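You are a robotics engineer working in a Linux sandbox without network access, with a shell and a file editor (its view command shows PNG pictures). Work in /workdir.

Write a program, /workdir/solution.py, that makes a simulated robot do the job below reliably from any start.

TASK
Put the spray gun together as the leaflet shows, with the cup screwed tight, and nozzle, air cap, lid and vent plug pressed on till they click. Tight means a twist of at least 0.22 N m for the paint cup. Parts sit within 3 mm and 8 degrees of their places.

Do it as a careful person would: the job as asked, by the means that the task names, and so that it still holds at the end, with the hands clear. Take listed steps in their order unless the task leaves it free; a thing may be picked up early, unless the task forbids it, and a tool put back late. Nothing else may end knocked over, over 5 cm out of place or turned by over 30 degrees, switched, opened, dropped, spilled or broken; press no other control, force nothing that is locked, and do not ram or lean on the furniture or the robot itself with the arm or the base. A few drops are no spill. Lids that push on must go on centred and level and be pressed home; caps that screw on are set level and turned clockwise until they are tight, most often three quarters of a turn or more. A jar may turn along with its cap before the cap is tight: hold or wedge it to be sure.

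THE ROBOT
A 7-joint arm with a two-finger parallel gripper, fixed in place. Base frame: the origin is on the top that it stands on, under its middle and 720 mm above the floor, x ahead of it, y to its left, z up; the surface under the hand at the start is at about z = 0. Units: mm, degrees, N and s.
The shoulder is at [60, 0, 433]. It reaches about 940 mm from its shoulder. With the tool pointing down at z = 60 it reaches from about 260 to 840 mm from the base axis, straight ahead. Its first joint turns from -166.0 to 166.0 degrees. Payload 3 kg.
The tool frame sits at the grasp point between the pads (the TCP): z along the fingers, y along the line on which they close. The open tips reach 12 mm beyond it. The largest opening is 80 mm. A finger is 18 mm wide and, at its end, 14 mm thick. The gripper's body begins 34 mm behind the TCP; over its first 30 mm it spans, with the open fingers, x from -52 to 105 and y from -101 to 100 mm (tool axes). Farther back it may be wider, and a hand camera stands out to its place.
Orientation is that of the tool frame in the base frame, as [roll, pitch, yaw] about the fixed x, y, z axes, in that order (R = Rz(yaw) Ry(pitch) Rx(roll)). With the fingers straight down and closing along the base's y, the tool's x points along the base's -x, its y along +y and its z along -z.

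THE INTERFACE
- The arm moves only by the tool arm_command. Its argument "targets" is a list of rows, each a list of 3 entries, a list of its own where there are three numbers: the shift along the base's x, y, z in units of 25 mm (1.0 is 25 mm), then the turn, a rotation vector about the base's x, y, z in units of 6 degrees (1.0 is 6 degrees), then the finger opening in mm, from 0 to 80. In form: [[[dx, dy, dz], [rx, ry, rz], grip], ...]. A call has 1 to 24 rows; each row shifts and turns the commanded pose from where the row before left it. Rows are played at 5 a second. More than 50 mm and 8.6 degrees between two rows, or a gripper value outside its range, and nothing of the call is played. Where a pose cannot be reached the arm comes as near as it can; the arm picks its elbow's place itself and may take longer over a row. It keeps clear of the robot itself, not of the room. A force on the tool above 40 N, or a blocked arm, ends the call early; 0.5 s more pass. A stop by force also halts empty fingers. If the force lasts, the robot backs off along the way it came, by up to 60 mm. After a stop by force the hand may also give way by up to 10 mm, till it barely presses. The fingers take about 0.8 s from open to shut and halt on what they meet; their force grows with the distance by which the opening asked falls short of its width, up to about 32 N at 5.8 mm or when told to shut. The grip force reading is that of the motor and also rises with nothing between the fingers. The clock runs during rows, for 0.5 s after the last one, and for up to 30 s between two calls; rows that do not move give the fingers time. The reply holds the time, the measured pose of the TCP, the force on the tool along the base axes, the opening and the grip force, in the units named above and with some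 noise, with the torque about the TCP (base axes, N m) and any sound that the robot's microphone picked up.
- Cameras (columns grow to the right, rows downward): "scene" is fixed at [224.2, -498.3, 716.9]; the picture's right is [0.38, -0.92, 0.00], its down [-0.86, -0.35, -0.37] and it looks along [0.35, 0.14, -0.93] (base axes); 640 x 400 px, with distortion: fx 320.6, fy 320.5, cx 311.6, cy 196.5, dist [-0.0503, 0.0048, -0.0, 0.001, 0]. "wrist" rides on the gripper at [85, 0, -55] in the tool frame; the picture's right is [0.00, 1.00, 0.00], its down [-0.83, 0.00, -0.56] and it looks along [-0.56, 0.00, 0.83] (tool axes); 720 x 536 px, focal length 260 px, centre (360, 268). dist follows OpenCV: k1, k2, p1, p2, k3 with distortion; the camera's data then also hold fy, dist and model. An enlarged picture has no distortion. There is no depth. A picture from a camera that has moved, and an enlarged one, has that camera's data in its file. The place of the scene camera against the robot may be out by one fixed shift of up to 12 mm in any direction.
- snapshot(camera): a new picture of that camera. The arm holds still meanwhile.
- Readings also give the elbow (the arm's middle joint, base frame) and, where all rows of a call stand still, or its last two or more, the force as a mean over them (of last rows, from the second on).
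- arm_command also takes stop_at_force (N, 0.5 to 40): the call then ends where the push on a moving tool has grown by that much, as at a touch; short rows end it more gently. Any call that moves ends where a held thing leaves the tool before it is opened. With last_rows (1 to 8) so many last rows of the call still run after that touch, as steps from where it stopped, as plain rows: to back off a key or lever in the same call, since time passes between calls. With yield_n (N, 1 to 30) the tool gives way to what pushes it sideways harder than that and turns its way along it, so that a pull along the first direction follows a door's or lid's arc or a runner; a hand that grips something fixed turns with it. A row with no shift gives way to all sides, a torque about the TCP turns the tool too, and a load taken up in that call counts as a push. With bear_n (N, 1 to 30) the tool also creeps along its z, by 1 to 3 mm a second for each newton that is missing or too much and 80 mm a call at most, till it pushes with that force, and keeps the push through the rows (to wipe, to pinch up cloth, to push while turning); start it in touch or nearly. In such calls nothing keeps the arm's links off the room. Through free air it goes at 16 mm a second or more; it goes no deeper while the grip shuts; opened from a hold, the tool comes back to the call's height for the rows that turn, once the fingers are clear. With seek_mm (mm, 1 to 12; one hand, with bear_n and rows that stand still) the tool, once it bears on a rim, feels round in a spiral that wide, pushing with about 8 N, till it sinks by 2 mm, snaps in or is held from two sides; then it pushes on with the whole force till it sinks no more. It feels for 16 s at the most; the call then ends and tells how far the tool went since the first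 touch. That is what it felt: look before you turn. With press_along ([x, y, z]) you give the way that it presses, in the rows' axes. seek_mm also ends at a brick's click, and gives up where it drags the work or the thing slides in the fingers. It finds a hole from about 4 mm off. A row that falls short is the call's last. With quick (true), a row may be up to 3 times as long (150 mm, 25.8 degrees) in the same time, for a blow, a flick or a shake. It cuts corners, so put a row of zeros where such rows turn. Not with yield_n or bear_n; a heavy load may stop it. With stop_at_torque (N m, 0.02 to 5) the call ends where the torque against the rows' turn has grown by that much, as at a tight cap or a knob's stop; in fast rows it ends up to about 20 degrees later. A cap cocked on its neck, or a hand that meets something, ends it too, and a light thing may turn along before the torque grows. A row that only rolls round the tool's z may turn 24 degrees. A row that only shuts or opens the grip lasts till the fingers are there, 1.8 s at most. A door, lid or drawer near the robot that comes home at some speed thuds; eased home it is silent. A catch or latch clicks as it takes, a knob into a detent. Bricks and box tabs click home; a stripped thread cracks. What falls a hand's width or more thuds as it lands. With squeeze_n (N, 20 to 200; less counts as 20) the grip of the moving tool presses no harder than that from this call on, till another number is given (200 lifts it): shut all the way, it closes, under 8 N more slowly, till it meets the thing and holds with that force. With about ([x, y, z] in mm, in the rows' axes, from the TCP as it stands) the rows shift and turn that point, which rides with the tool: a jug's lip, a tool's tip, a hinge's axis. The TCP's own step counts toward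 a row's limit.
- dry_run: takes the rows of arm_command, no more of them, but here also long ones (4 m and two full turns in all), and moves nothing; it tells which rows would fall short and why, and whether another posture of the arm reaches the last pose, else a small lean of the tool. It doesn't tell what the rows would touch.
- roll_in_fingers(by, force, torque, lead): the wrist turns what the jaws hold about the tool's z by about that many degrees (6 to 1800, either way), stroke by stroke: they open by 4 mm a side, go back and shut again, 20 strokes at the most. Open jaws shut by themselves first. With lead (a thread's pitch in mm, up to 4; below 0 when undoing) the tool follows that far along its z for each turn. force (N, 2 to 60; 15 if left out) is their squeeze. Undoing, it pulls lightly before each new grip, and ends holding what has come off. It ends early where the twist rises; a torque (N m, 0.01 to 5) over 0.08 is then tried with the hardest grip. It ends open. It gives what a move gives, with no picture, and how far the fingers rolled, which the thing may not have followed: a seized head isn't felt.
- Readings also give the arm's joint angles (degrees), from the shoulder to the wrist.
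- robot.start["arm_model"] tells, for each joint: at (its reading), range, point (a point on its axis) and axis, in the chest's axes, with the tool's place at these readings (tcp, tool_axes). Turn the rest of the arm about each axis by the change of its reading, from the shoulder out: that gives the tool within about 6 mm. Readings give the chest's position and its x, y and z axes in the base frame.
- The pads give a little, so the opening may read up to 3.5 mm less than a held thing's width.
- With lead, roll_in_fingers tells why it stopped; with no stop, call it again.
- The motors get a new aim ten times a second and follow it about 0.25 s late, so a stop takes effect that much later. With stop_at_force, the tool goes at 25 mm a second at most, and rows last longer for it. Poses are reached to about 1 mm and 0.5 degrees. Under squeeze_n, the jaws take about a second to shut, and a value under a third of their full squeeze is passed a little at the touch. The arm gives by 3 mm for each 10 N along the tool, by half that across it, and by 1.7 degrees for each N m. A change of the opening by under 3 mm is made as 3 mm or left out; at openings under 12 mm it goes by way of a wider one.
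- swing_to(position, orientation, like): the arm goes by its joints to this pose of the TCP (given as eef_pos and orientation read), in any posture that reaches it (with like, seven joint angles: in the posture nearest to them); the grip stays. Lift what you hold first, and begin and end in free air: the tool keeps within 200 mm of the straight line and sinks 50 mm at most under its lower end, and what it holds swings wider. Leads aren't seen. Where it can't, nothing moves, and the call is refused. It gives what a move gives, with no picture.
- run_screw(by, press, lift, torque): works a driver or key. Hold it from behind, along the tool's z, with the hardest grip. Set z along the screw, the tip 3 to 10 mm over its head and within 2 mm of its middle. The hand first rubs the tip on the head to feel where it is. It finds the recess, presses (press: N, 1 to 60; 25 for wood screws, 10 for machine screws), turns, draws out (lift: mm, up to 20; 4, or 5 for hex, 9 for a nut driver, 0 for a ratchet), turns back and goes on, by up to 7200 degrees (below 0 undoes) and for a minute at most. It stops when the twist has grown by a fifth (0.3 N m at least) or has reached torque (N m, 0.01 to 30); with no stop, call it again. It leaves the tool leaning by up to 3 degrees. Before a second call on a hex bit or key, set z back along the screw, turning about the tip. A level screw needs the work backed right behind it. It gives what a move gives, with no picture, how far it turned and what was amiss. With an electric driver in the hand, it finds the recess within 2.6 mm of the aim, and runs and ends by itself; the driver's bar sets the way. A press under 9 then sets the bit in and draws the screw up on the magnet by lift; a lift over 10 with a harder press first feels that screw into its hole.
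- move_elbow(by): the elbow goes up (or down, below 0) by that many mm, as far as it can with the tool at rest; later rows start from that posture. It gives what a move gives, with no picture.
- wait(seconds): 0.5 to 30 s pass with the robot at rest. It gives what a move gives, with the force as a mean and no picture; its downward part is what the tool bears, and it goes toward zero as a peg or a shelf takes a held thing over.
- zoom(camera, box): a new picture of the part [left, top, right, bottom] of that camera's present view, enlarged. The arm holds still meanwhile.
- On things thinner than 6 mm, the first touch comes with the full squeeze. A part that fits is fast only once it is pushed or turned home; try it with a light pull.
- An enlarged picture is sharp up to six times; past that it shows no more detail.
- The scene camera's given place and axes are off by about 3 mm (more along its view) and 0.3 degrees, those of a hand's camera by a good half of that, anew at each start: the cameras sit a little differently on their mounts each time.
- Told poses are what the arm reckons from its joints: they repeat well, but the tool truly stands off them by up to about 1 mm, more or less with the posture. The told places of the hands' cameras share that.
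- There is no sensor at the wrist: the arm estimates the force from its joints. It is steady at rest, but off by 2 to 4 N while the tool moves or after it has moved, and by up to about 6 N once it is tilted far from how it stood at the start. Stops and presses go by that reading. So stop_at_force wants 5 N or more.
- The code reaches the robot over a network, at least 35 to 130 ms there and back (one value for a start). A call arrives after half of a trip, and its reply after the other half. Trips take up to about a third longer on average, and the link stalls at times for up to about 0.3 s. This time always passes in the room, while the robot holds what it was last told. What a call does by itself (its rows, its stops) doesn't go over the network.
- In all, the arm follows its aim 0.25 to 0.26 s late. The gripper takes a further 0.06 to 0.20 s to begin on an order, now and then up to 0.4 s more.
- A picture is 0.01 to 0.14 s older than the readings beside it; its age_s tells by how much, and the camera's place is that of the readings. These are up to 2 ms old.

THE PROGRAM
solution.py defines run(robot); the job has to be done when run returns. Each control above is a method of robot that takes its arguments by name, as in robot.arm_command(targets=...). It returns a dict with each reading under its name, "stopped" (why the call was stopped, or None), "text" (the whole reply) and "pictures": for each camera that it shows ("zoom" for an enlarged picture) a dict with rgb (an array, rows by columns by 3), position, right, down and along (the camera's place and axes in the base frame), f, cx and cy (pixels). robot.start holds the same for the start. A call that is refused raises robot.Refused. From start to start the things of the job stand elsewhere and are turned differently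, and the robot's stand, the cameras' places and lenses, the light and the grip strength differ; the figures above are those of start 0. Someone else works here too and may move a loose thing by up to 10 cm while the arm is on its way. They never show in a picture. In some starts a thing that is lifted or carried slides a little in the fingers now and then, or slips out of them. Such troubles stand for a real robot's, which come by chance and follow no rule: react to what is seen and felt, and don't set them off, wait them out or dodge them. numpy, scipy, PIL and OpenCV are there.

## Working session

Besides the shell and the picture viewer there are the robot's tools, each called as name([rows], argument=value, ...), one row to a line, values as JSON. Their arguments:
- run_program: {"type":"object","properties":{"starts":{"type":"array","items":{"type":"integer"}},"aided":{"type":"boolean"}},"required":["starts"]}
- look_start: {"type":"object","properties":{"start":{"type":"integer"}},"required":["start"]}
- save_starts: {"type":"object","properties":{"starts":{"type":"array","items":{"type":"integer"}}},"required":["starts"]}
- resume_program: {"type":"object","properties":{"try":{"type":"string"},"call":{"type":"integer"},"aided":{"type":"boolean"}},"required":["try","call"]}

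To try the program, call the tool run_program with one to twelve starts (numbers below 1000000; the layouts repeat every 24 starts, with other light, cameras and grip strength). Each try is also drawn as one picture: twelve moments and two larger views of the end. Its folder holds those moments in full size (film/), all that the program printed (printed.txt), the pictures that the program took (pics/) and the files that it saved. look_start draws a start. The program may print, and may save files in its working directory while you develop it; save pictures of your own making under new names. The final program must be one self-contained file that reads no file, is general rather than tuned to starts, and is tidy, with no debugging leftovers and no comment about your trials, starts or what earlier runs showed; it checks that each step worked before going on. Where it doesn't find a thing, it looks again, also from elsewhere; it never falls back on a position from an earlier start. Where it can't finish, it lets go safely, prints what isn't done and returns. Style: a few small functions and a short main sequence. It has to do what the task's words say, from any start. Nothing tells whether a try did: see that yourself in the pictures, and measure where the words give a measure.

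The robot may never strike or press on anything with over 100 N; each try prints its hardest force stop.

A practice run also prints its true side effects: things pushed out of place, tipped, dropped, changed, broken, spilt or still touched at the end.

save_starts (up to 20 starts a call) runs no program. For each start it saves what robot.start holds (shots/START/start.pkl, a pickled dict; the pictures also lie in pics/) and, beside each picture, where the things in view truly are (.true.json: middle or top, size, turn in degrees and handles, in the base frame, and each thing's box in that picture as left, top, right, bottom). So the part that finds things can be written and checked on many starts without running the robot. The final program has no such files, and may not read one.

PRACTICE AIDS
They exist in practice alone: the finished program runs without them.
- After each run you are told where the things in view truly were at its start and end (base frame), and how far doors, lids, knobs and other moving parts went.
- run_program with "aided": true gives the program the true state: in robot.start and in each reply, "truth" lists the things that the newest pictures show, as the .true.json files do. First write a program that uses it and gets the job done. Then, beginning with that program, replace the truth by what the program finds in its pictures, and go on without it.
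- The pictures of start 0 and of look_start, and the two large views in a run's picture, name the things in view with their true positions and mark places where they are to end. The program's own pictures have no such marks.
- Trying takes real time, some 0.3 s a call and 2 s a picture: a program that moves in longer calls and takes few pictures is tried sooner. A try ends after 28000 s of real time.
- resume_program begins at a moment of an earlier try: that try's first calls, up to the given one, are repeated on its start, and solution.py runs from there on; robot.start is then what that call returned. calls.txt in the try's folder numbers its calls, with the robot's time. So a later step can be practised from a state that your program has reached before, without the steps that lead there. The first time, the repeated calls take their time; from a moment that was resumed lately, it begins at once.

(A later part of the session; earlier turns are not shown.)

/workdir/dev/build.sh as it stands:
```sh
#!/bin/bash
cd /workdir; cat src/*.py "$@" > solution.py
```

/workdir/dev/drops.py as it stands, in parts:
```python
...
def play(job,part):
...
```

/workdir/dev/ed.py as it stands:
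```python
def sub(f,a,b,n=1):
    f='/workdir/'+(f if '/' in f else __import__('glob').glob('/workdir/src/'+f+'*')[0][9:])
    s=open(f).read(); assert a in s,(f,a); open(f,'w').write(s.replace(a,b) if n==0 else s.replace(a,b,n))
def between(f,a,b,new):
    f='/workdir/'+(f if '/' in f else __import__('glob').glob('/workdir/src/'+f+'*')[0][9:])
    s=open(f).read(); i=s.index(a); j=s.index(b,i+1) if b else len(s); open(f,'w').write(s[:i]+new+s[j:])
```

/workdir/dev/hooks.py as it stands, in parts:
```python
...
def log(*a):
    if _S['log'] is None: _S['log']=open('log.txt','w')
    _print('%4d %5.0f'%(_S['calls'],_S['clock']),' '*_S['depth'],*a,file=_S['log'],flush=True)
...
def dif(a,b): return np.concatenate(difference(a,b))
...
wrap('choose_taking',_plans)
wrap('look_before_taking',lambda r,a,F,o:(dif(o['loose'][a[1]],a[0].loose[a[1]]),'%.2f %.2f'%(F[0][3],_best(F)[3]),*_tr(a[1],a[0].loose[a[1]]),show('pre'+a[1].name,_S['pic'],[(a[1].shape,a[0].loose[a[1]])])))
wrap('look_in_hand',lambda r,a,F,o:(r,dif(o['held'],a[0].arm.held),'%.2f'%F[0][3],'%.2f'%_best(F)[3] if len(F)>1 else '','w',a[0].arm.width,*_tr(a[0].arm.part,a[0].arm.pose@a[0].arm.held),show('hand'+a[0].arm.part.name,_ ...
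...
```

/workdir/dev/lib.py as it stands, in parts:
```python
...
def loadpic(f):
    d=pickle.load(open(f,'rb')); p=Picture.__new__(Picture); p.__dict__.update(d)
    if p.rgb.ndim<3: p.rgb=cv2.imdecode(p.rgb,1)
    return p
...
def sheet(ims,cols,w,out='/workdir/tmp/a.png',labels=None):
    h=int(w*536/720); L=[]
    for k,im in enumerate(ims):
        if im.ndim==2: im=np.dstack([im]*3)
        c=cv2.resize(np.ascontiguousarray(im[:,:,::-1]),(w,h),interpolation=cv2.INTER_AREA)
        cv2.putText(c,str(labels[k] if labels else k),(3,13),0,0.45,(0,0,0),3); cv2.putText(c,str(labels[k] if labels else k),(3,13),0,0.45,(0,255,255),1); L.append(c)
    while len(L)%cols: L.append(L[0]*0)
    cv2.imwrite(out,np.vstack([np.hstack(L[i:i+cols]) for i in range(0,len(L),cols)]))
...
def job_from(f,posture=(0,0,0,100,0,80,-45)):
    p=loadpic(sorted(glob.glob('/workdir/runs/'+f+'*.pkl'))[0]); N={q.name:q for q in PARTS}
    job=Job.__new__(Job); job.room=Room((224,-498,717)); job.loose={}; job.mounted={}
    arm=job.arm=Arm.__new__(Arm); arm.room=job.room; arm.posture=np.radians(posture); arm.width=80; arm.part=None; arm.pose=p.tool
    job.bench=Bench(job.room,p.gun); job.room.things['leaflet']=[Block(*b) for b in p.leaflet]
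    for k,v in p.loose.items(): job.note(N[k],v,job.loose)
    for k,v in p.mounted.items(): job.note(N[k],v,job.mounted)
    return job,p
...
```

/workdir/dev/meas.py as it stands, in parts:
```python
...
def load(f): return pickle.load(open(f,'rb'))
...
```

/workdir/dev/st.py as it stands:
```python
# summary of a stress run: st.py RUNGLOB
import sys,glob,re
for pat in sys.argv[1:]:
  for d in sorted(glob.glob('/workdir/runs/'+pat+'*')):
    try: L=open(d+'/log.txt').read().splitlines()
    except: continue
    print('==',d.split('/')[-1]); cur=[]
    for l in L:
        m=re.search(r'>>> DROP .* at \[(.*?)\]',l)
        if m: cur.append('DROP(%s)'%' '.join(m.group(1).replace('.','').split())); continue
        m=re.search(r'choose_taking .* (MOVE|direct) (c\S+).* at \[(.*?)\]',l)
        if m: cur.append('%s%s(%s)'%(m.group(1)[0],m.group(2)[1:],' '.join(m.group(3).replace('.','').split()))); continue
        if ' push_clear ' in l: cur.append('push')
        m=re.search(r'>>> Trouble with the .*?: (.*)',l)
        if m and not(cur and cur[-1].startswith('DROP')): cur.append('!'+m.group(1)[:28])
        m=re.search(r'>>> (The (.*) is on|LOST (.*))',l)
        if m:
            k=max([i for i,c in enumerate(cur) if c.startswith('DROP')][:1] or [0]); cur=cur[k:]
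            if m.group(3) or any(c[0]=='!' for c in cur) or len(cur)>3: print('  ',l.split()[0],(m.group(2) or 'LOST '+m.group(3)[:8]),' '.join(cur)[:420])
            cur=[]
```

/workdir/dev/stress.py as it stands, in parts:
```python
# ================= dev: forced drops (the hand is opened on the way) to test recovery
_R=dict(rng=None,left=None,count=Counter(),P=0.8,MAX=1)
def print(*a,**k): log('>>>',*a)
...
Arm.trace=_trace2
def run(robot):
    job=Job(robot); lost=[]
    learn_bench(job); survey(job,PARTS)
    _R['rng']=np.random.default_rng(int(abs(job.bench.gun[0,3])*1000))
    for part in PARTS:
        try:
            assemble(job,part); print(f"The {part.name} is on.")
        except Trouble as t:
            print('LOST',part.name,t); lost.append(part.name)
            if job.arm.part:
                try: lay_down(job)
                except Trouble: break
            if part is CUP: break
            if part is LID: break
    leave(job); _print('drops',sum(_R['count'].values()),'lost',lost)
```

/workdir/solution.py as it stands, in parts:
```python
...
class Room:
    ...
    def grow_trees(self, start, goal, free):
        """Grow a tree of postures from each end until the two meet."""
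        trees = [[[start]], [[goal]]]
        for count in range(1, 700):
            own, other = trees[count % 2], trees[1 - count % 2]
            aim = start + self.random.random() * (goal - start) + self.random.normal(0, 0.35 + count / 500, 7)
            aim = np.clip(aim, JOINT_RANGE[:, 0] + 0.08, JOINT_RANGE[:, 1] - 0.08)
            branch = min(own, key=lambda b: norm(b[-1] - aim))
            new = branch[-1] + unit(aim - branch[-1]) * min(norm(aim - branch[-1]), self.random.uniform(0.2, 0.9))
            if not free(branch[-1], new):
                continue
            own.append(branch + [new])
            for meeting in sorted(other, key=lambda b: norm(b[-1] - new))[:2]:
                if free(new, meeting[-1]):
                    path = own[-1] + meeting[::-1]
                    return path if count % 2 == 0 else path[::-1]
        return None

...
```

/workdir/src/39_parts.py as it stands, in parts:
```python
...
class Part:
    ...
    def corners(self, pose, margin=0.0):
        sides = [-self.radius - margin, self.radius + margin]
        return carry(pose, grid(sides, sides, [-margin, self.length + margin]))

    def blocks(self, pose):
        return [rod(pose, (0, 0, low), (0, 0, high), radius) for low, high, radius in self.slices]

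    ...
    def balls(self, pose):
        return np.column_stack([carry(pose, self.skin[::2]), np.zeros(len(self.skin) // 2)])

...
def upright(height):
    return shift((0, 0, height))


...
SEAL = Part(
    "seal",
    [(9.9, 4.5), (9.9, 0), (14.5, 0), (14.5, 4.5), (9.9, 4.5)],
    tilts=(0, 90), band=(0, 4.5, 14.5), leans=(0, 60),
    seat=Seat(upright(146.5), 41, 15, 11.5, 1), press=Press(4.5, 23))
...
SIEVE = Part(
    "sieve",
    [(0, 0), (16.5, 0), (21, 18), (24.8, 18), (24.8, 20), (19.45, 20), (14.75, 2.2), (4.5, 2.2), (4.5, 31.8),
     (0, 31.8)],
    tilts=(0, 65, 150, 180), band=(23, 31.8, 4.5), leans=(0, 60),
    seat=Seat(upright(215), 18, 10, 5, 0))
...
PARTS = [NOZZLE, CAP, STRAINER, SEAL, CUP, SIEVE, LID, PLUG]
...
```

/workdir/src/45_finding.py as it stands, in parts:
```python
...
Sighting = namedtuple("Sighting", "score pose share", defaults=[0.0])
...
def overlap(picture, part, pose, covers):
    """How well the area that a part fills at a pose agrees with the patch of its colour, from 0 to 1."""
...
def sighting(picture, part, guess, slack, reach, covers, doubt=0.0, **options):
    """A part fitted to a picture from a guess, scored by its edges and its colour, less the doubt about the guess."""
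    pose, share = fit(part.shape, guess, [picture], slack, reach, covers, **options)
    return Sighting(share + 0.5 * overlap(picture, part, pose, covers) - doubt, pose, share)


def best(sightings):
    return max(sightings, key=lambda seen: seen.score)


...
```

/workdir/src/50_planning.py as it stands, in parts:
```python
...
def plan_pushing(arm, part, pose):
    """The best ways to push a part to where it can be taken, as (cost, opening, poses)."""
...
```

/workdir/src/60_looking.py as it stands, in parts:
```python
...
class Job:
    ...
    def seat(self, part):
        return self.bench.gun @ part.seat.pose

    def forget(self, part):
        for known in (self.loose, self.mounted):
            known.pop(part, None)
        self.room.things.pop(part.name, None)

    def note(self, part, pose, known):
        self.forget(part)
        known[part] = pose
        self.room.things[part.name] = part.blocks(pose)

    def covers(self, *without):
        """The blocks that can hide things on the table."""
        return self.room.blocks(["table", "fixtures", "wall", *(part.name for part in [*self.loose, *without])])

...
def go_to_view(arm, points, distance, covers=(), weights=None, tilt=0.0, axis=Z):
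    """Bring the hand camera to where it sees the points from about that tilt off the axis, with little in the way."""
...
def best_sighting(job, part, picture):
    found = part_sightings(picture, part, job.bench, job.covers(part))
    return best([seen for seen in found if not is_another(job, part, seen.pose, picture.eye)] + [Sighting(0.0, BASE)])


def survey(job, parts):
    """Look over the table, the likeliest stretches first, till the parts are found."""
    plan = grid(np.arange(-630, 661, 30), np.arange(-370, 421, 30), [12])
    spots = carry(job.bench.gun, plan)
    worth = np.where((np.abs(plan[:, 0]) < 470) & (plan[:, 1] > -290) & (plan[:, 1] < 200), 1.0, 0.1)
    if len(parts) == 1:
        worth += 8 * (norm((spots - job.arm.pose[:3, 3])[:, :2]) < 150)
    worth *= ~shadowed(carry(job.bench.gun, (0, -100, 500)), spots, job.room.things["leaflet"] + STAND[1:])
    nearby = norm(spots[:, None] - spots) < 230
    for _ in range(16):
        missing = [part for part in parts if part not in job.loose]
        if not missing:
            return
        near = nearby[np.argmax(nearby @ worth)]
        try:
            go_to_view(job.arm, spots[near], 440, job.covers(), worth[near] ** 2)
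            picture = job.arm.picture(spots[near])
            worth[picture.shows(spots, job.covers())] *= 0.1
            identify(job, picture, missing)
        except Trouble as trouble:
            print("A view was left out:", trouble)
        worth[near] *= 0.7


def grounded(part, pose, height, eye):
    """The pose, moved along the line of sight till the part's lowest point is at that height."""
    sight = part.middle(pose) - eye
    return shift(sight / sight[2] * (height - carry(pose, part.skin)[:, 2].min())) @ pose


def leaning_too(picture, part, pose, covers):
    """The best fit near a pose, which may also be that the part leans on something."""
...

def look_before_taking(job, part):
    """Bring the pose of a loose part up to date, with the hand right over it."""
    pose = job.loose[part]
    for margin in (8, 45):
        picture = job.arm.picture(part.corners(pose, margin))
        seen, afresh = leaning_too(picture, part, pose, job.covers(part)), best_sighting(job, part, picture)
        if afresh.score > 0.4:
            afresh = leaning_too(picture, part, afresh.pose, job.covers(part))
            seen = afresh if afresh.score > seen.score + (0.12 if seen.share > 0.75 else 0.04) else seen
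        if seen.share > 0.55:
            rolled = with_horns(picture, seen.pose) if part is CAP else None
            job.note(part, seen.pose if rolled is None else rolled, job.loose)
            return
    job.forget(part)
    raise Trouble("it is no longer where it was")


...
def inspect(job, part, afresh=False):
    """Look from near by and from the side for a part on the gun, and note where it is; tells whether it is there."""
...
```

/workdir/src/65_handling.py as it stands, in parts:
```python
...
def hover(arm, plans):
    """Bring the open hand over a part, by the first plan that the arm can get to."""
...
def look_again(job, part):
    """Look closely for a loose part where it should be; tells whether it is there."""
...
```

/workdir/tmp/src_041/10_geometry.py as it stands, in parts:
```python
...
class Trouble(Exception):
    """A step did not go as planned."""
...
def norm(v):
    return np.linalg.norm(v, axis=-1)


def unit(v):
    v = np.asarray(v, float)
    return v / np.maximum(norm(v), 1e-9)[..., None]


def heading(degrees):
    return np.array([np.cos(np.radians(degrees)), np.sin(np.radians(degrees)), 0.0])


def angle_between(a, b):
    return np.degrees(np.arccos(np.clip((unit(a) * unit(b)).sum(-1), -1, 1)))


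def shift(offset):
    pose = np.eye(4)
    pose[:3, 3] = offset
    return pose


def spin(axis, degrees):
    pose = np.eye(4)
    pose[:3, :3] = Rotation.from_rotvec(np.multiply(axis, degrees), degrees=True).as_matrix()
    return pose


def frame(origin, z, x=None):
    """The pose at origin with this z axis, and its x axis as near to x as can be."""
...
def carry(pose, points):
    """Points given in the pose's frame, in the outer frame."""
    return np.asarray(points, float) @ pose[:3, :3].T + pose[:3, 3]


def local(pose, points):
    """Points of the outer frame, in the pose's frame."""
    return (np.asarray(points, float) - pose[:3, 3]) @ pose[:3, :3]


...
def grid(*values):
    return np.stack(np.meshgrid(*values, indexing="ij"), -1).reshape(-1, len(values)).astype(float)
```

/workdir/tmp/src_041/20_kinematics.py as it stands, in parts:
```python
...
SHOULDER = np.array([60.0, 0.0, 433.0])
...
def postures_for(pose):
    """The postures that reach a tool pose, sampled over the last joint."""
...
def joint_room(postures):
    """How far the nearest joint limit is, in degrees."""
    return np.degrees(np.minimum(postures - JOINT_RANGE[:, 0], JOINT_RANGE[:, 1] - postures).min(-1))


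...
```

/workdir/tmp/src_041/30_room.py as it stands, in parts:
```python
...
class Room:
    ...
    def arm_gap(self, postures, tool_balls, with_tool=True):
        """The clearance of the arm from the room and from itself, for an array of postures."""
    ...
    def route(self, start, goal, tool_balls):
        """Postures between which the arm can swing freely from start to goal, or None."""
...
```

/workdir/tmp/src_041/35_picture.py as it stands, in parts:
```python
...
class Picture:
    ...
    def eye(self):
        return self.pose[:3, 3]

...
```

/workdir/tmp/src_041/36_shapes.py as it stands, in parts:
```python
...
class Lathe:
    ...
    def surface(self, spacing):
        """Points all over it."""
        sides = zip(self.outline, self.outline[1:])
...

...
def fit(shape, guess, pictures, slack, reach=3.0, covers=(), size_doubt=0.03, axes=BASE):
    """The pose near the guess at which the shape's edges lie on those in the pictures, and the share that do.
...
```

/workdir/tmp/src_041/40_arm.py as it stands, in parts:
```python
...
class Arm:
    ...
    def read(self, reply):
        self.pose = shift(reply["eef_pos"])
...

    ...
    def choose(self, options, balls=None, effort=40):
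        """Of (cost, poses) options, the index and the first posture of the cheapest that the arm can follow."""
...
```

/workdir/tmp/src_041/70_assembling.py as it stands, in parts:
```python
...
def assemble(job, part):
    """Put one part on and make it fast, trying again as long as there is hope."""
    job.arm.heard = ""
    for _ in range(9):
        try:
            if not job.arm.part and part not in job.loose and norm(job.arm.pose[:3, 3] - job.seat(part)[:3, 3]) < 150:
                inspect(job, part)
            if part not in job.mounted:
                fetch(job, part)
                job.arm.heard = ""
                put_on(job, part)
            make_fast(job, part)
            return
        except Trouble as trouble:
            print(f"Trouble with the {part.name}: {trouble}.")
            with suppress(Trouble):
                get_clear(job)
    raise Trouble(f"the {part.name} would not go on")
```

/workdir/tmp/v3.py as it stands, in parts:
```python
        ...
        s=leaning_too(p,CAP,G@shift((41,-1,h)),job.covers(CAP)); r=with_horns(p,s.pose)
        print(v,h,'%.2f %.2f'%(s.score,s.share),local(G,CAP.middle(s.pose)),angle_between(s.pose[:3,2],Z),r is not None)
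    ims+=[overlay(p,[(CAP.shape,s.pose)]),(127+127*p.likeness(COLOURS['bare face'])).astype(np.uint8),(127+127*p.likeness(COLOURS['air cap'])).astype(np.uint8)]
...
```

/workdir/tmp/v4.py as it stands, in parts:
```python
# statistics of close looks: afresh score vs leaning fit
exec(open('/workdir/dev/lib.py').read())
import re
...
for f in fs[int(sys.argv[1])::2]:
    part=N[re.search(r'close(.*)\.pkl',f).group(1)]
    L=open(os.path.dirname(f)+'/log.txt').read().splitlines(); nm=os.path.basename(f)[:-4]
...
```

```bash
cd /workdir && export OMP_NUM_THREADS=1 OPENBLAS_NUM_THREADS=1 && python3 - <<'E'
exec(open('/workdir/dev/ed.py').read())
between('60','def look_closely','def best_sighting','''def from_two_sides(part, views, covers):
    """The best fit, at any tilt and height, to two (picture, pose) views: where their lines of sight cross."""
    pictures, found = [picture for picture, _ in views], []
    sights = [unit(part.middle(pose) - picture.eye) for picture, pose in views]
    across = [np.eye(3) - np.outer(sight, sight) for sight in sights]
    middle = np.linalg.pinv(sum(across)) @ sum(plane @ picture.eye for plane, picture in zip(across, pictures))
    for k, height in enumerate(np.linspace(1, -1, 70)):
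        guess = frame(middle, np.sqrt(1 - height ** 2) * heading(137.5 * k) + height * Z) @ upright(-part.length / 2)
        pose, share = fit(part.shape, guess, pictures, (3, 3, 3, 10, 10, 10), 5, covers, size_doubt=0.01)
        found.append(Sighting(share + 0.5 * max(overlap(one, part, pose, covers) for one in pictures), pose, share))
    return best(found)


def look_closely(job, part, pose):
    """Look for a part round a pose from near by; from two sides if it does not plainly lie on a level surface."""
    views = []
    for tilt in (10, 40):
        go_to_view(job.arm, carry(pose, part.skin), 200, job.covers(part), tilt=tilt)
        picture = job.arm.picture(part.corners(pose, 25))
        seen = best_sighting(job, part, picture)
        if seen.score > 0.56:
            return seen
        views.append((picture, seen.pose if seen.score > 0.3 else pose))
    seen = from_two_sides(part, views, job.covers(part))
    return seen if seen.share > 0.6 and seen.score > 0.85 else None


''')
between('60','def leaning_too','def look_before_taking','''def leaning_too(picture, part, pose, covers):
    """The best fit near a pose, which may also be that the part leans on something."""
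    middle, height = part.middle(pose), carry(pose, part.skin)[:, 2].min()
    found = [sighting(picture, part, pose, (2, 2, 0.3, 1, 1, 4), 3.5, covers)]
    for tilt, side in grid((12, 26), range(0, 360, 45)):
        guess = grounded(part, shift(middle) @ spin(heading(side), tilt) @ shift(-middle) @ pose, height, picture.eye)
        seen = sighting(picture, part, guess, (2, 2, 0.5, 6, 6, 6), 3.5, covers, doubt=0.08)
        found.append(seen._replace(pose=grounded(part, seen.pose, height, picture.eye)))
    return best(found)


''')
E
cat > tmp/v5.py <<'E'
exec(open('/workdir/dev/lib.py').read())
import re
N={p.name.replace(' ',''):p for p in PARTS}
ims=[];lab=[]
for run in sys.argv[1:]:
    fs=sorted(glob.glob('/workdir/runs/%s/v*close*.pkl'%run)); n=0
    for a,b in zip(fs,fs[1:]):
        ia,ib=[int(os.path.basename(f)[1:4]) for f in (a,b)]
        if ib!=ia+1: continue
        part=N[re.search(r'close(.*)\.pkl',a).group(1)]
        job,p=job_from(a[14:-4]); q=loadpic(b); G=job.bench.gun
        if angle_between(p.pose[:3,2],-Z)>angle_between(q.pose[:3,2],-Z)-10: continue
        s=[best_sighting(job,part,x) for x in (p,q)]
        if max(x.score for x in s)>0.56 or max(x.score for x in s)<0.3: continue
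        prior=best(s).pose; t=time.time()
        r=from_two_sides(part,[(x,y.pose if y.score>0.3 else prior) for x,y in zip((p,q),s)],job.covers(part))
        print(run,ia,part.name,'%.2f %.2f'%(r.score,r.share),local(G,part.middle(r.pose)),r.pose[:3,2],'%.0fs'%(time.time()-t)); n+=1
        if n>2: break
E
python3 tmp/v5.py 041_start133 041_start134 030_start19 035_start94 032_start85 038_start111
```

```text
041_start133 64 seal 1.16 0.71 [-270.22  -47.49   30.6 ] [ 0.53 -0.44 -0.72] 5s
041_start133 68 seal 1.16 0.70 [-270.49  -47.33   30.46] [ 0.53 -0.44 -0.73] 5s
041_start133 70 seal 1.12 0.67 [-270.44  -47.63   29.89] [-0.56  0.43  0.71] 5s
041_start134 20 air cap 1.17 0.78 [40.52 -1.6  21.83] [0.16 0.15 0.98] 5s
041_start134 32 air cap 1.22 0.81 [40.49 -2.08 21.33] [0.16 0.16 0.98] 5s
041_start134 56 air cap 1.19 0.79 [40.41 -2.32 21.3 ] [0.15 0.15 0.98] 5s
030_start19 27 air cap 0.49 0.10 [49.49 63.6  14.09] [ 0.93 -0.35  0.06] 5s
030_start19 40 air cap 0.75 0.35 [ 25.04 -17.16  28.38] [-0.97 -0.01  0.24] 5s
030_start19 56 air cap 0.72 0.39 [15.36  5.98 15.39] [-0.   -0.75 -0.66] 5s
032_start85 50 cup 0.52 0.12 [-258.51   99.55   -7.92] [ 0.7  -0.54  0.47] 7s
```

```bash
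cd /workdir && export OMP_NUM_THREADS=1 OPENBLAS_NUM_THREADS=1 && python3 - <<'E'
exec(open('/workdir/dev/ed.py').read())
sub('60','''    for _ in range(16):
        missing''','''    for tilt in [0] * 6 + list(job.room.random.choice((0, 25, 40), 10)):
        missing''')
sub('60','worth[near] ** 2)','worth[near] ** 2, tilt)')
sub('70','''    for _ in range(9):
        try:
            if not job.arm.part and part not in job.loose and norm(job.arm.pose[:3, 3] - job.seat(part)[:3, 3]) < 150:
                inspect(job, part)
''','''    for attempt in range(9):
        try:
            may_be_on = attempt > 1 or norm(job.arm.pose[:3, 3] - job.seat(part)[:3, 3]) < 150
            if may_be_on and not job.arm.part and part not in job.loose:
                inspect(job, part)
''')
E
grep -n "LOST sieve" -B14 runs/041_start133/log.txt | cut -c1-170 | head -20
cat > tmp/v6.py <<'E'
__name__='x'
exec(open('/workdir/dev/drops.py').read())
job,p=job_from(sorted(glob.glob('/workdir/runs/041_start133/v*closesieve.pkl'))[-1][14:-4]); job.moves=Counter()
pose=job.loose[SIEVE]; m=SIEVE.middle(pose); r=norm((m-SHOULDER)[:2]); d=unit((m-SHOULDER)*[1,1,0]); print(m,r,angle_between(pose[:3,2],Z))
for back in (0,10,20,30):
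    job.note(SIEVE,shift(-back*d)@pose,job.loose); t=time.time(); print(r-back,play(job,SIEVE),time.time()-t)
for tilt in (30,40,50,55):
  for z in (12,28):
    print(tilt,z,max([R for R in range(700,950,5) for s in (0,180) if (joint_room(postures_for(shift((60+R,0,z))@spin(Y,-tilt)@spin(X,180)@spin(Z,s)))>2.5).any()]),max([R for R in range(700,950,5) for s in (0,) if (joint_room(postures_for(shift((60+R,0,z))@spin(Y,-tilt)@spin(X,180)@spin(Z,s)))>2.5).any()]))
E
python3 tmp/v6.py
```

```text
959-1310  1772     swing [46. 68.  4. 59. 14. 36. 95.] got [ 1. -0. -2. -0.  3.  0. -1.]
960-1312  1803   part_sightings sieve [('0.83/0.81', [349.0, 165.0, 16.0], 0)] 0.6s
961-1312  1803  best_sighting v240_closesieve 0.6s
962-1312  1803  push_clear sieve
963-1312  1803  >>> Trouble with the sieve: there is no way to take it or to push it.
964-1312  1803  get_clear
965-1312  1803  survey
966-1312  1803  take sieve
967-1313  1803     swing [46. 68.  4. 59. 14. 36. 95.] got [ 1. -0. -2. -0.  3.  0. -1.]
968-1315  1835   part_sightings sieve [('0.84/0.82', [349.0, 165.0, 16.0], 0)] 0.6s
969-1315  1835  best_sighting v241_closesieve 0.6s
970-1315  1835  push_clear sieve
971-1315  1835  >>> Trouble with the sieve: there is no way to take it or to push it.
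972-1315  1835  get_clear
973:1315  1835  >>> LOST sieve the sieve would not go on
[592.   680.24  15.87] 863.5719801998601 0.4314907361379541
863.5719801998601 ['STUCK'] 124.53167867660522
853.5719801998601 ['ok 8'] 2.938162088394165
843.5719801998601 ['ok 5'] 3.4974100589752197
833.5719801998601 ['ok 4'] 2.9579885005950928
30 12 835 835
30 28 845 845
40 12 840 840
40 28 850 850
50 12 830 830
50 28 840 840
55 12 820 820
55 28 835 835
```

```bash
cd /workdir && python3 - <<'E'
exec(open('/workdir/dev/ed.py').read())
sub('dev/stress.py','def run(robot):','''class Lost(Exception): pass
def push_clear(job,part,_f=push_clear):
    try: _f(job,part)
    except NoWay as t:
        log('>>> Trouble with the x: %s'%t); raise Lost('no way')
def survey(job,parts,_f=survey):
    _f(job,parts)
    if len(parts)==1 and parts[0] not in job.loose:
        _R['count'][parts[0].name]+=1
        if _R['count'][parts[0].name]>2: raise Lost('not found')
def run(robot):''')
sub('dev/stress.py','except Trouble as t:\n            print(\'LOST\'','except (Trouble,Lost) as t:\n            print(\'LOST\'')
sub('dev/stress.py',"sum(_R['count'].values())","sum(_R['count'][p] for p in PARTS)")
sub('dev/stress.py',"P=0.8,MAX=1","P=0.9,MAX=1")
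E
dev/build.sh dev/hooks.py dev/stress.py && python3 -c "import ast;ast.parse(open('solution.py').read())"
```

```text
(no output)
```

run_program(starts=[136,137,138,139,140,141], aided=true)

```text
start 136: the program ran to its end; ended at 1303 s after 1054 calls; force stops 0; side effects: gun nozzle on the floor; picture: runs/042_start136/film.png
truly, at the start (base frame, mm): paint strainer middle [643.0, 47.0, 19.0], turned -34.0 degrees; cup seal middle [716.0, 373.0, 29.0], turned -135.0 degrees; cup sieve middle [282.0, 70.0, 16.0], turned 136.0 degrees; fluid nozzle middle [399.0, 7.0, 28.0], turned -45.0 degrees; air cap middle [345.0, -48.0, 35.0], turned 45.0 degrees; paint cup middle [805.0, 260.0, 24.0], turned 96.0 degrees; cup lid middle [521.0, 54.0, 18.0], turned -17.0 degrees; vent plug middle [539.0, 219.0, 8.0], turned 0.0 degrees
truly, at the end (base frame, mm): air cap middle [525.0, 104.0, 125.0], turned 135.0 degrees; paint cup middle [564.0, 143.0, 192.0], turned -164.0 degrees; cup lid middle [564.0, 143.0, 243.0], turned -170.0 degrees; vent plug middle [564.0, 143.0, 264.0], turned 132.0 degrees
drops 7 lost ['nozzle']

start 137: the program ran to its end; ended at 977 s after 862 calls; force stops 0; side effects: none; picture: runs/042_start137/film.png
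truly, at the start (base frame, mm): paint strainer middle [210.0, -390.0, 24.0], turned -62.0 degrees; cup seal middle [-3.0, -273.0, 21.0], turned -26.0 degrees; cup sieve middle [288.0, -575.0, 16.0], turned 165.0 degrees; fluid nozzle middle [382.0, -626.0, 28.0], turned 45.0 degrees; air cap middle [437.0, -680.0, 35.0], turned 135.0 degrees; paint cup middle [27.0, -472.0, 24.0], turned -55.0 degrees; cup lid middle [380.0, -493.0, 18.0], turned -31.0 degrees; vent plug middle [78.0, -179.0, 8.0], turned 159.0 degrees; spray gun leaflet middle [508.0, -377.0, 133.0], turned -51.0 degrees
truly, at the end (base frame, mm): cup seal middle [246.0, -462.0, 149.0], turned 32.0 degrees; air cap middle [285.0, -500.0, 125.0], turned -135.0 degrees; paint cup middle [246.0, -461.0, 192.0], turned -179.0 degrees; cup lid middle [246.0, -461.0, 243.0], turned -36.0 degrees; vent plug middle [246.0, -461.0, 263.0], turned -48.0 degrees; spray gun leaflet middle [508.0, -377.0, 133.0], turned -51.0 degrees
drops 4 lost []

start 138: the program ran to its end; ended at 1280 s after 1041 calls; force stops 0; side effects: none; picture: runs/042_start138/film.png
truly, at the start (base frame, mm): paint strainer middle [600.0, 216.0, 19.0], turned -156.0 degrees; cup seal middle [752.0, 474.0, 21.0], turned -126.0 degrees; cup sieve middle [416.0, -54.0, 16.0], turned -115.0 degrees; fluid nozzle middle [364.0, 113.0, 28.0], turned -45.0 degrees; air cap middle [310.0, 58.0, 35.0], turned 45.0 degrees; paint cup middle [467.0, 270.0, 24.0], turned -138.0 degrees; cup lid middle [345.0, 292.0, 18.0], turned -46.0 degrees; vent plug middle [693.0, 297.0, 8.0], turned -59.0 degrees; spray gun leaflet middle [760.0, 114.0, 133.0], turned -127.0 degrees
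truly, at the end (base frame, mm): air cap middle [490.0, 210.0, 125.0], turned -44.0 degrees; paint cup middle [529.0, 249.0, 192.0], turned -166.0 degrees; cup lid middle [529.0, 249.0, 243.0], turned -16.0 degrees; vent plug middle [529.0, 249.0, 263.0], turned 141.0 degrees
drops 7 lost []

start 139: the program ran to its end; ended at 1460 s after 1093 calls; force stops 1, the hardest at 40 N; side effects: none; picture: runs/042_start139/film.png
truly, at the start (base frame, mm): paint strainer middle [394.0, 242.0, 24.0], turned -92.0 degrees; cup seal middle [230.0, 193.0, 29.0], turned 0.0 degrees; cup sieve middle [722.0, 161.0, 16.0], turned 4.0 degrees; fluid nozzle middle [713.0, 227.0, 28.0], turned 90.0 degrees; air cap middle [790.0, 228.0, 35.0], turned 180.0 degrees; paint cup middle [371.0, 372.0, 24.0], turned 118.0 degrees; cup lid middle [619.0, 174.0, 18.0], turned 30.0 degrees; vent plug middle [159.0, 155.0, 8.0], turned -61.0 degrees
truly, at the end (base frame, mm): air cap middle [556.0, 248.0, 125.0], turned -90.0 degrees; paint cup middle [500.0, 248.0, 192.0], turned -69.0 degrees; cup lid middle [500.0, 248.0, 243.0], turned 34.0 degrees; vent plug middle [500.0, 248.0, 263.0], turned -85.0 degrees
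drops 7 lost []

start 140: the program ran to its end; ended at 1368 s after 1069 calls; force stops 0; side effects: gun nozzle on the floor; picture: runs/042_start140/film.png
truly, at the start (base frame, mm): paint strainer middle [496.0, 234.0, 19.0], turned -9.0 degrees; cup seal middle [191.0, 105.0, 21.0], turned 32.0 degrees; cup sieve middle [886.0, 69.0, 16.0], turned -175.0 degrees; fluid nozzle middle [713.0, 127.0, 28.0], turned 90.0 degrees; air cap middle [790.0, 128.0, 35.0], turned 180.0 degrees; paint cup middle [374.0, 17.0, 24.0], turned -82.0 degrees; cup lid middle [514.0, 20.0, 18.0], turned 146.0 degrees; vent plug middle [321.0, 179.0, 8.0], turned -118.0 degrees
truly, at the end (base frame, mm): 
drops 7 lost ['nozzle', 'seal']

start 141: the program ran to its end; ended at 1561 s after 1123 calls; force stops 0; side effects: none; picture: runs/042_start141/film.png
truly, at the start (base frame, mm): paint strainer middle [456.0, 349.0, 19.0], turned 17.0 degrees; cup seal middle [35.0, 241.0, 21.0], turned -2.0 degrees; cup sieve middle [467.0, 111.0, 16.0], turned 45.0 degrees; fluid nozzle middle [563.0, 277.0, 28.0], turned 90.0 degrees; air cap middle [640.0, 278.0, 35.0], turned 180.0 degrees; paint cup middle [295.0, 204.0, 24.0], turned -6.0 degrees; cup lid middle [739.0, 373.0, 18.0], turned -23.0 degrees; vent plug middle [-14.0, 319.0, 8.0], turned -151.0 degrees; spray gun leaflet middle [343.0, 568.0, 133.0], turned -11.0 degrees
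truly, at the end (base frame, mm): cup seal middle [151.0, 174.0, 3.0], turned -105.0 degrees; cup sieve middle [350.0, 298.0, 231.0], turned 63.0 degrees; air cap middle [406.0, 298.0, 125.0], turned 91.0 degrees; paint cup middle [350.0, 298.0, 192.0], turned -5.0 degrees; cup lid middle [350.0, 298.0, 243.0], turned 23.0 degrees; spray gun leaflet middle [343.0, 568.0, 133.0], turned -11.0 degrees
drops 7 lost ['seal', 'vent plug']
```

```bash
cd /workdir; python3 dev/st.py 042; grep -h "DROP nozzle" runs/042*/log.txt
```

```text
== 042_start136
   239 LOST nozzle n DROP(99 -0 132)
   913 lid DROP(-0 -2 297) M9.8(165 132 18) M8.5(172 131 18) d2.0(60 -194 18)
== 042_start137
   389 strainer DROP(4 -1 204) push M6.9(-35 84 7) d5.0(-344 -239 8)
   861 vent plug DROP(-305 29 57) d2.1(-216 61 10) M10.3(-215 65 10) d3.6(-96 -203 8)
== 042_start138
   273 air cap DROP(111 1 127) M5.4(69 -1 17) M5.1(70 -2 17) d3.3(-80 -221 18) d3.1(-81 -221 18)
   449 strainer DROP(3 5 227) M8.3(-66 71 8) !it is not in the fingers. M6.1(-88 -64 8) d5.9(-82 -220 8)
== 042_start139
   427 air cap DROP(83 1 128) push push push M3.6(74 19 17) M3.5(74 18 17) d3.4(-19 -200 18) d3.0(-19 -200 18)
   1092 vent plug DROP(-115 -58 217) d6.6(-97 220 8) M7.5(-98 214 8) d3.7(-60 -199 8)
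== 042_start140
   238 LOST nozzle n DROP(163 -12 63)
   609 LOST seal the DROP(-87 -10 206) d8.6(-129 -74 2) !it is no longer where it was d8.8(-129 -74 2) !it is no longer where it was d8.7(-129 -74 2) !it is no longer where it was d8.9(-130 -74 2) !it is no longer where it was d8.7(-129 -74 2) !it is no longer where it was d8.8(-129 -74 2) !it is no longer where it was d8.8(-129 -74 2) !it is no longer where it was d8.7(-129 -74 2) !it is no longer where it was
   1068 vent plug DROP(-120 -62 146) push push M19.8(-332 -182 8) push M9.6(-308 -173 8) d5.1(-59 -198 8)
== 042_start141
   349 LOST seal no  DROP(-56 -6 216) push !no free path
   1121 LOST vent plu DROP(-357 32 69)
  65    71   >>> DROP nozzle at [ 99.  -0. 132.] w 0.0
  56    66    >>> DROP nozzle at [214. -21.  90.] w 0.0
  56    65   >>> DROP nozzle at [148.  -9.  89.] w 0.0
  54    64   >>> DROP nozzle at [163. -12.  63.] w 0.0
  71    82   >>> DROP nozzle at [ 75.   0. 133.] w 0.0
```

```bash
cd /workdir && awk '/DROP seal/{f=1} f' runs/042_start140/log.txt | grep -v "   swing " | head -24 | cut -c1-190; awk '/DROP seal/{f=1} f' runs/042_start141/log.txt | grep -v "   swing " | head -22 | cut -c1-190;  awk '/DROP vent/{f=1} f' runs/042_start141/log.txt | grep -v "   swing " | grep -v "\[\] " | head -12 | cut -c1-190; ls runs/042_start141/film | head -20
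```

```text
 467   544   >>> DROP seal at [-87. -10. 206.] w 0.0
 467   544  >>> Trouble with the seal: it is not in the fingers.
 467   544  get_clear
 471   549   look_at_seat [-0.17 -0.74  0.99] 0.79  0.3s
 471   549  look_on_gun None 0.46 col 0.00  tilt -1.0 [-286.28  -33.71  -80.75] v088_onseal 0.9s
 471   549  survey
 474   553    part_sightings seal [('0.80/0.78', [-129.0, -74.0, 2.0], 0), ('0.76/0.78', [-129.0, -74.0, 2.0], 0)] 0.3s
 474   553   identify v089_survey [] 0.3s
 474   553  take seal
 474   553   choose_taking seal direct c8.6 lean 0 tilt 0 open 12 held [ 8. -0. 13.] at [-129.  -74.    2.] 6.0s
 480   569     part_sightings seal [] 0.1s
 480   569    best_sighting v090_closeseal 0.1s
 482   570     part_sightings seal [] 0.1s
 482   570    best_sighting v091_closeseal 0.1s
 482   570  >>> Trouble with the seal: it is no longer where it was.
 482   570  get_clear
 490   582   look_at_seat [-0.05 -0.69  0.9 ] 0.79  0.3s
 490   582  look_on_gun None 0.50 col 0.00  tilt -1.0 [-286.28  -33.71  -80.75] v092_onseal 0.8s
 490   582  survey
 493   586    part_sightings seal [('0.78/0.75', [-129.0, -74.0, 2.0], 0), ('0.76/0.75', [-129.0, -74.0, 2.0], 0), ('0.69/0.75', [-129.0, -74.0, 2.0], 0)] 0.4s
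 493   586   identify v093_survey [] 0.4s
 493   586  take seal
 493   586   choose_taking seal direct c8.8 lean 0 tilt 0 open 12 held [ 8.   0.  13.4] at [-129.  -74.    2.] 6.0s
 498   598     part_sightings seal [] 0.1s
 337   331   >>> DROP seal at [-56.  -6. 216.] w 0.0
 337   331  >>> Trouble with the seal: it is not in the fingers.
 337   331  get_clear
 342   338   look_at_seat [-0.2   0.47  0.55] 0.78  0.3s
 342   338  look_on_gun None 0.50 col 0.00  tilt -1.0 [-198.96 -123.79 -145.75] v045_onseal 1.1s
 342   338  survey
 345   342    part_sightings seal [('0.85/0.84', [-199.0, -122.0, 2.0], 0), ('0.84/0.84', [-199.0, -122.0, 2.0], 0)] 0.4s
 345   342   identify v046_survey [] 0.4s
 345   342  take seal
 349   360   part_sightings seal [('0.82/0.84', [-199.0, -124.0, 2.0], 1)] 0.2s
 349   360  best_sighting v047_closeseal 0.3s
 349   360  push_clear seal
 349   360  >>> Trouble with the x: no free path
 349   360  >>> LOST seal no way
 349   360  survey
 349   360  take cup
 349   360   choose_taking cup MOVE c3.9 lean 60 tilt 31 open 23 held [58.08 -0.   36.73] at [-54. -93.  25.] 6.3s
 357   387     part_sightings cup [('0.76/0.74', [-54.0, -95.0, 25.0], 90)] 0.5s
 357   387    best_sighting v048_closecup 0.5s
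 357   387   look_before_taking [ 0.13 -1.29 -0.01  0.04  0.36 -0.17] 0.74 0.75 err [ 1.51 -1.19  0.88] v049_precup 2.1s
 357   387   close_on cup
 381   404  look_in_hand True [-1.53  2.27  0.44 -0.73 -0.71  1.09] 0.64 0.71 w 49.4 err [ 0.83 -0.83 -0.75] v050_handcup 1.1s
 653   793    >>> DROP vent plug at [-357.   32.   69.] w 0.0
 653   793  >>> Trouble with the vent plug: it is not in the fingers.
 653   793  get_clear
 656   795  survey
 659   800   identify v085_survey ['vent plug'] 0.2s
 663   805   identify v086_survey ['vent plug'] 0.2s
 666   810   identify v087_survey ['vent plug'] 0.2s
 669   812   identify v088_survey ['vent plug'] 0.2s
 673   820   identify v089_survey ['vent plug'] 0.2s
 676   823   identify v090_survey ['vent plug'] 0.2s
 680   828   identify v091_survey ['vent plug'] 0.2s
 685   837   identify v092_survey ['vent plug'] 0.1s
00_0s.png
01_61s.png
02_94s.png
03_155s.png
04_241s.png
05_335s.png
06_562s.png
07_738s.png
08_908s.png
09_1120s.png
10_1321s.png
11_1561s.png
```

```bash
cd /workdir && export OMP_NUM_THREADS=1 && python3 - <<'E'
exec(open('/workdir/dev/lib.py').read())
ims=[cv2.imread(f)[:,:,::-1] for f in ['runs/042_start140/v089_survey.jpg','runs/042_start140/v091_closeseal.jpg','runs/042_start141/v046_survey.jpg','runs/042_start141/v085_survey.jpg','runs/042_start141/film/08_908s.png','runs/042_start141/v086_survey.jpg']]
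sheet(ims,3,440)
E
awk '/DROP vent/{f=1} f' runs/042_start141/log.txt | grep "look_on_gun" | tail -1 | cut -c1-200
```

```text
1006  1372  look_on_gun None 0.31 col 0.00  tilt -1.0 [-449.81 -178.48 -255.  ] v174_onventplug 1.6s
```

View /workdir/tmp/a.png

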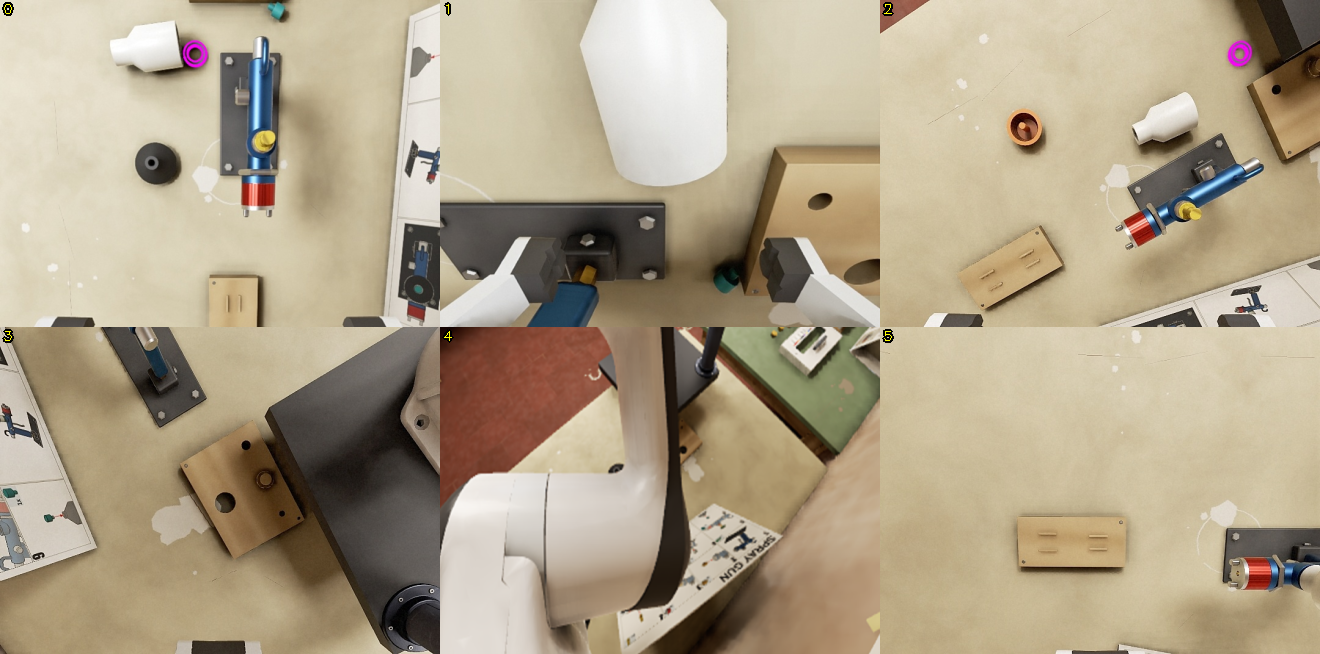

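```bash
cd /workdir && export OMP_NUM_THREADS=1 OPENBLAS_NUM_THREADS=1 && python3 - <<'E'
exec(open('/workdir/dev/ed.py').read())
sub('60','"""Bring the pose of a loose part up to date, with the hand right over it."""','"""Bring the pose of a loose part up to date, with the hand right over it; tells whether it was seen."""')
sub('60','''job.loose)
            return
    job.forget(part)
    raise Trouble("it is no longer where it was")
''','''job.loose)
            return True
    return False
''')
sub('65','''        look_before_taking(job, part)
''','''        if not look_before_taking(job, part):
            if not look_again(job, part):
                raise Trouble("it is no longer where it was")
            hover(job.arm, [plan])
''')
sub('60','go_to_view(job.arm, carry(pose, part.skin), 200, job.covers(part), tilt=tilt)','go_to_view(job.arm, carry(pose, part.skin), 200, job.room.blocks(["table", "fixtures", part.name]), tilt=tilt)')
sub('dev/hooks.py',"(dif(o['loose'][a[1]]","(r,dif(o['loose'][a[1]]")
E
grep -n "swing" runs/042_start141/log.txt | awk -F: '$1>0' | awk '$2<350 && $2>340' | tail -2; cat > tmp/v7.py <<'E'
__name__='x'
exec(open('/workdir/dev/drops.py').read())
import re
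L=[l for l in open('/workdir/runs/042_start141/log.txt') if '   swing' in l and int(l[:4])<=349][-1]
q=[float(x) for x in re.search(r'\[(.*?)\]',L).group(1).split()]
job,p=job_from('042_start141/v047',q); pose=job.loose[SEAL]; arm=job.arm; G=job.bench.gun
P=plan_pushing(arm,SEAL,pose)
for c,o,ps in P[:8]:
    arm.width=o; ch=arm.choose([(c,ps)]); t=time.time(); goal=ch[0][2]
    r=job.room.route(arm.posture,goal,arm.balls())
    print('%.1f'%c,o,((ps[3]-ps[1])[:3,3]@G[:3,:3]).round()[:2],'tilt %.0f'%angle_between(ps[0][:3,2],-Z),np.degrees(goal).round(),job.room.arm_gap(goal[None],arm.balls()),job.room.arm_gap(goal[None],arm.balls(),False),None if r is None else len(r),'%.0fs'%(time.time()-t))
print(q)
E
python3 tmp/v7.py
```

```text
181: 346   342     swing [-22.  12.  11. 161.  -4.  63. -33.] got [ 1.  0. -1.  0.  0. -0. -0.]
182: 347   356     swing [ 38.  16.  12. 161.  12.  30. -25.] got [-1.  0.  1. -0. -1.  0.  1.]
-10.2 80 [ 85. -85.] tilt 50 [  6.  40.  20. 157.  15.  32.  11.] [22.68] [32.] 3 1s
-10.1 80 [ 85. -85.] tilt 50 [  6.  40.  20. 156.  15.  32.  11.] [21.39] [32.] 3 0s
-8.5 80 [  60. -104.] tilt 42 [ 24.  34.  14. 157.  16.  30.   7.] [6.03] [32.] 3 0s
[38.0, 16.0, 12.0, 161.0, 12.0, 30.0, -25.0]
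```

```bash
cd /workdir && export OMP_NUM_THREADS=1 OPENBLAS_NUM_THREADS=1 && cat > tmp/v7.py <<'E'
__name__='x'
exec(open('/workdir/dev/drops.py').read())
job,p=job_from('042_start141/v047',[37,16,13,161,11,30,-24]); arm=job.arm; G=job.bench.gun
job.note(SEAL,p.items[0],job.loose); pose=job.loose[SEAL]
P=plan_pushing(arm,SEAL,pose)
for c,o,ps in P[:8]:
    arm.width=o; ch=arm.choose([(c,ps)]); t=time.time(); goal=ch[0][2]
    r=job.room.route(arm.posture,goal,arm.balls())
    print('%.1f'%c,o,((ps[3]-ps[1])[:3,3]@G[:3,:3]).round()[:2],'tilt %.0f'%angle_between(ps[0][:3,2],-Z),np.degrees(goal).round(),job.room.arm_gap(np.array([arm.posture,goal]),arm.balls()),job.room.arm_gap(goal[None],arm.balls(),False),None if r is None else len(r),'%.0fs'%(time.time()-t))
E
python3 tmp/v7.py
```

```text
-10.6 80 [ 85. -85.] tilt 50 [  6.  40.  20. 157.  15.  32.  11.] [13.55 22.78] [32.] 3 1s
-8.4 80 [  60. -104.] tilt 42 [ 24.  34.  14. 157.  16.  30.   7.] [13.55  6.92] [32.] 3 0s
-8.3 80 [  60. -104.] tilt 50 [  7.  40.  20. 156.  15.  33.  11.] [13.55 17.46] [32.] 3 0s
```

```bash
cd /workdir && export OMP_NUM_THREADS=1 OPENBLAS_NUM_THREADS=1 && python3 -c "
import json,glob
print(json.load(open(sorted(glob.glob('runs/042_start141/pics/*scene.json'))[0]))['position'])" ; sed -n '345,349p' runs/042_start141/calls.txt | cut -c1-300; grep -n "^ *34[6-9]\|^ *350" runs/042_start141/log.txt | cut -c1-200
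```

```text
[397.7, 497.3, 716.6]
345 342.4 s zoom
346 356.2 s swing_to
347 358.7 s swing_to
348 359.5 s arm_command
349 359.6 s zoom
181: 346   342     swing [-22.  12.  11. 161.  -4.  63. -33.] got [ 1.  0. -1.  0.  0. -0. -0.]
182: 347   356     swing [ 38.  16.  12. 161.  12.  30. -25.] got [-1.  0.  1. -0. -1.  0.  1.]
183: 349   360   part_sightings seal [('0.82/0.84', [-199.0, -124.0, 2.0], 1)] 0.2s
184: 349   360  best_sighting v047_closeseal 0.3s
185: 349   360  push_clear seal
186: 349   360  >>> Trouble with the x: no free path
187: 349   360  >>> LOST seal no way
188: 349   360  survey
189: 349   360  take cup
190: 349   360   choose_taking cup MOVE c3.9 lean 60 tilt 31 open 23 held [58.08 -0.   36.73] at [-54. -93.  25.] 6.3s
191: 350   360      swing [ 49.   5.   2. 165. -28.  40.  -0.] got [-0.  0.  0.  0. -0. -0. -0.]
```

```bash
cd /workdir && export OMP_NUM_THREADS=1 OPENBLAS_NUM_THREADS=1 && cat >> tmp/v7.py <<'E'
rng=np.random.default_rng(1); q0=arm.posture.copy()
for k in range(8):
    arm.posture=q0+np.radians(rng.normal(0,0.6,7)); P1=P[0][2]
    ch=arm.choose([(c,ps) for c,o,ps in P if o==80]); t=time.time()
    print(len(ch),job.room.arm_gap(np.array([arm.posture,ch[0][2]]),arm.balls()),np.degrees(ch[0][2]).round(),[ (lambda r:r and len(r))(job.room.route(arm.posture,x[2],arm.balls())) for x in ch],'%.0fs'%(time.time()-t))
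E
python3 tmp/v7.py | tail -8; sed -n '350p' runs/042_start141/calls.txt
```

```text
1 [ 8.6  22.78] [  6.  40.  20. 157.  15.  32.  11.] [3] 1s
1 [12.91 22.78] [  6.  40.  20. 157.  15.  32.  11.] [None] 4s
1 [13.3  22.78] [  6.  40.  20. 157.  15.  32.  11.] [3] 1s
1 [ 0.86 22.78] [  6.  40.  20. 157.  15.  32.  11.] [3] 4s
1 [10.75 22.78] [  6.  40.  20. 157.  15.  32.  11.] [3] 3s
1 [13.01 22.78] [  6.  40.  20. 157.  15.  32.  11.] [4] 1s
1 [11.36 22.78] [  6.  40.  20. 157.  15.  32.  11.] [3] 1s
1 [15.7  22.78] [  6.  40.  20. 157.  15.  32.  11.] [3] 0s
350 375.5 s swing_to
```

```bash
cd /workdir && python3 - <<'E'
exec(open('/workdir/dev/ed.py').read())
sub('30','range(1, 700)','range(1, 1500)')
sub('30','0.35 + count / 500','0.35 + count % 700 / 500')
sub('dev/stress.py',"log('>>> Trouble with the x: %s'%t); raise Lost('no way')","if 'to push it' not in str(t): raise\n        log('>>> Trouble with the x: %s'%t); raise Lost('no way')")
E
dev/build.sh dev/hooks.py dev/stress.py && python3 -c "import ast;ast.parse(open('solution.py').read())"
```

```text
(no output)
```

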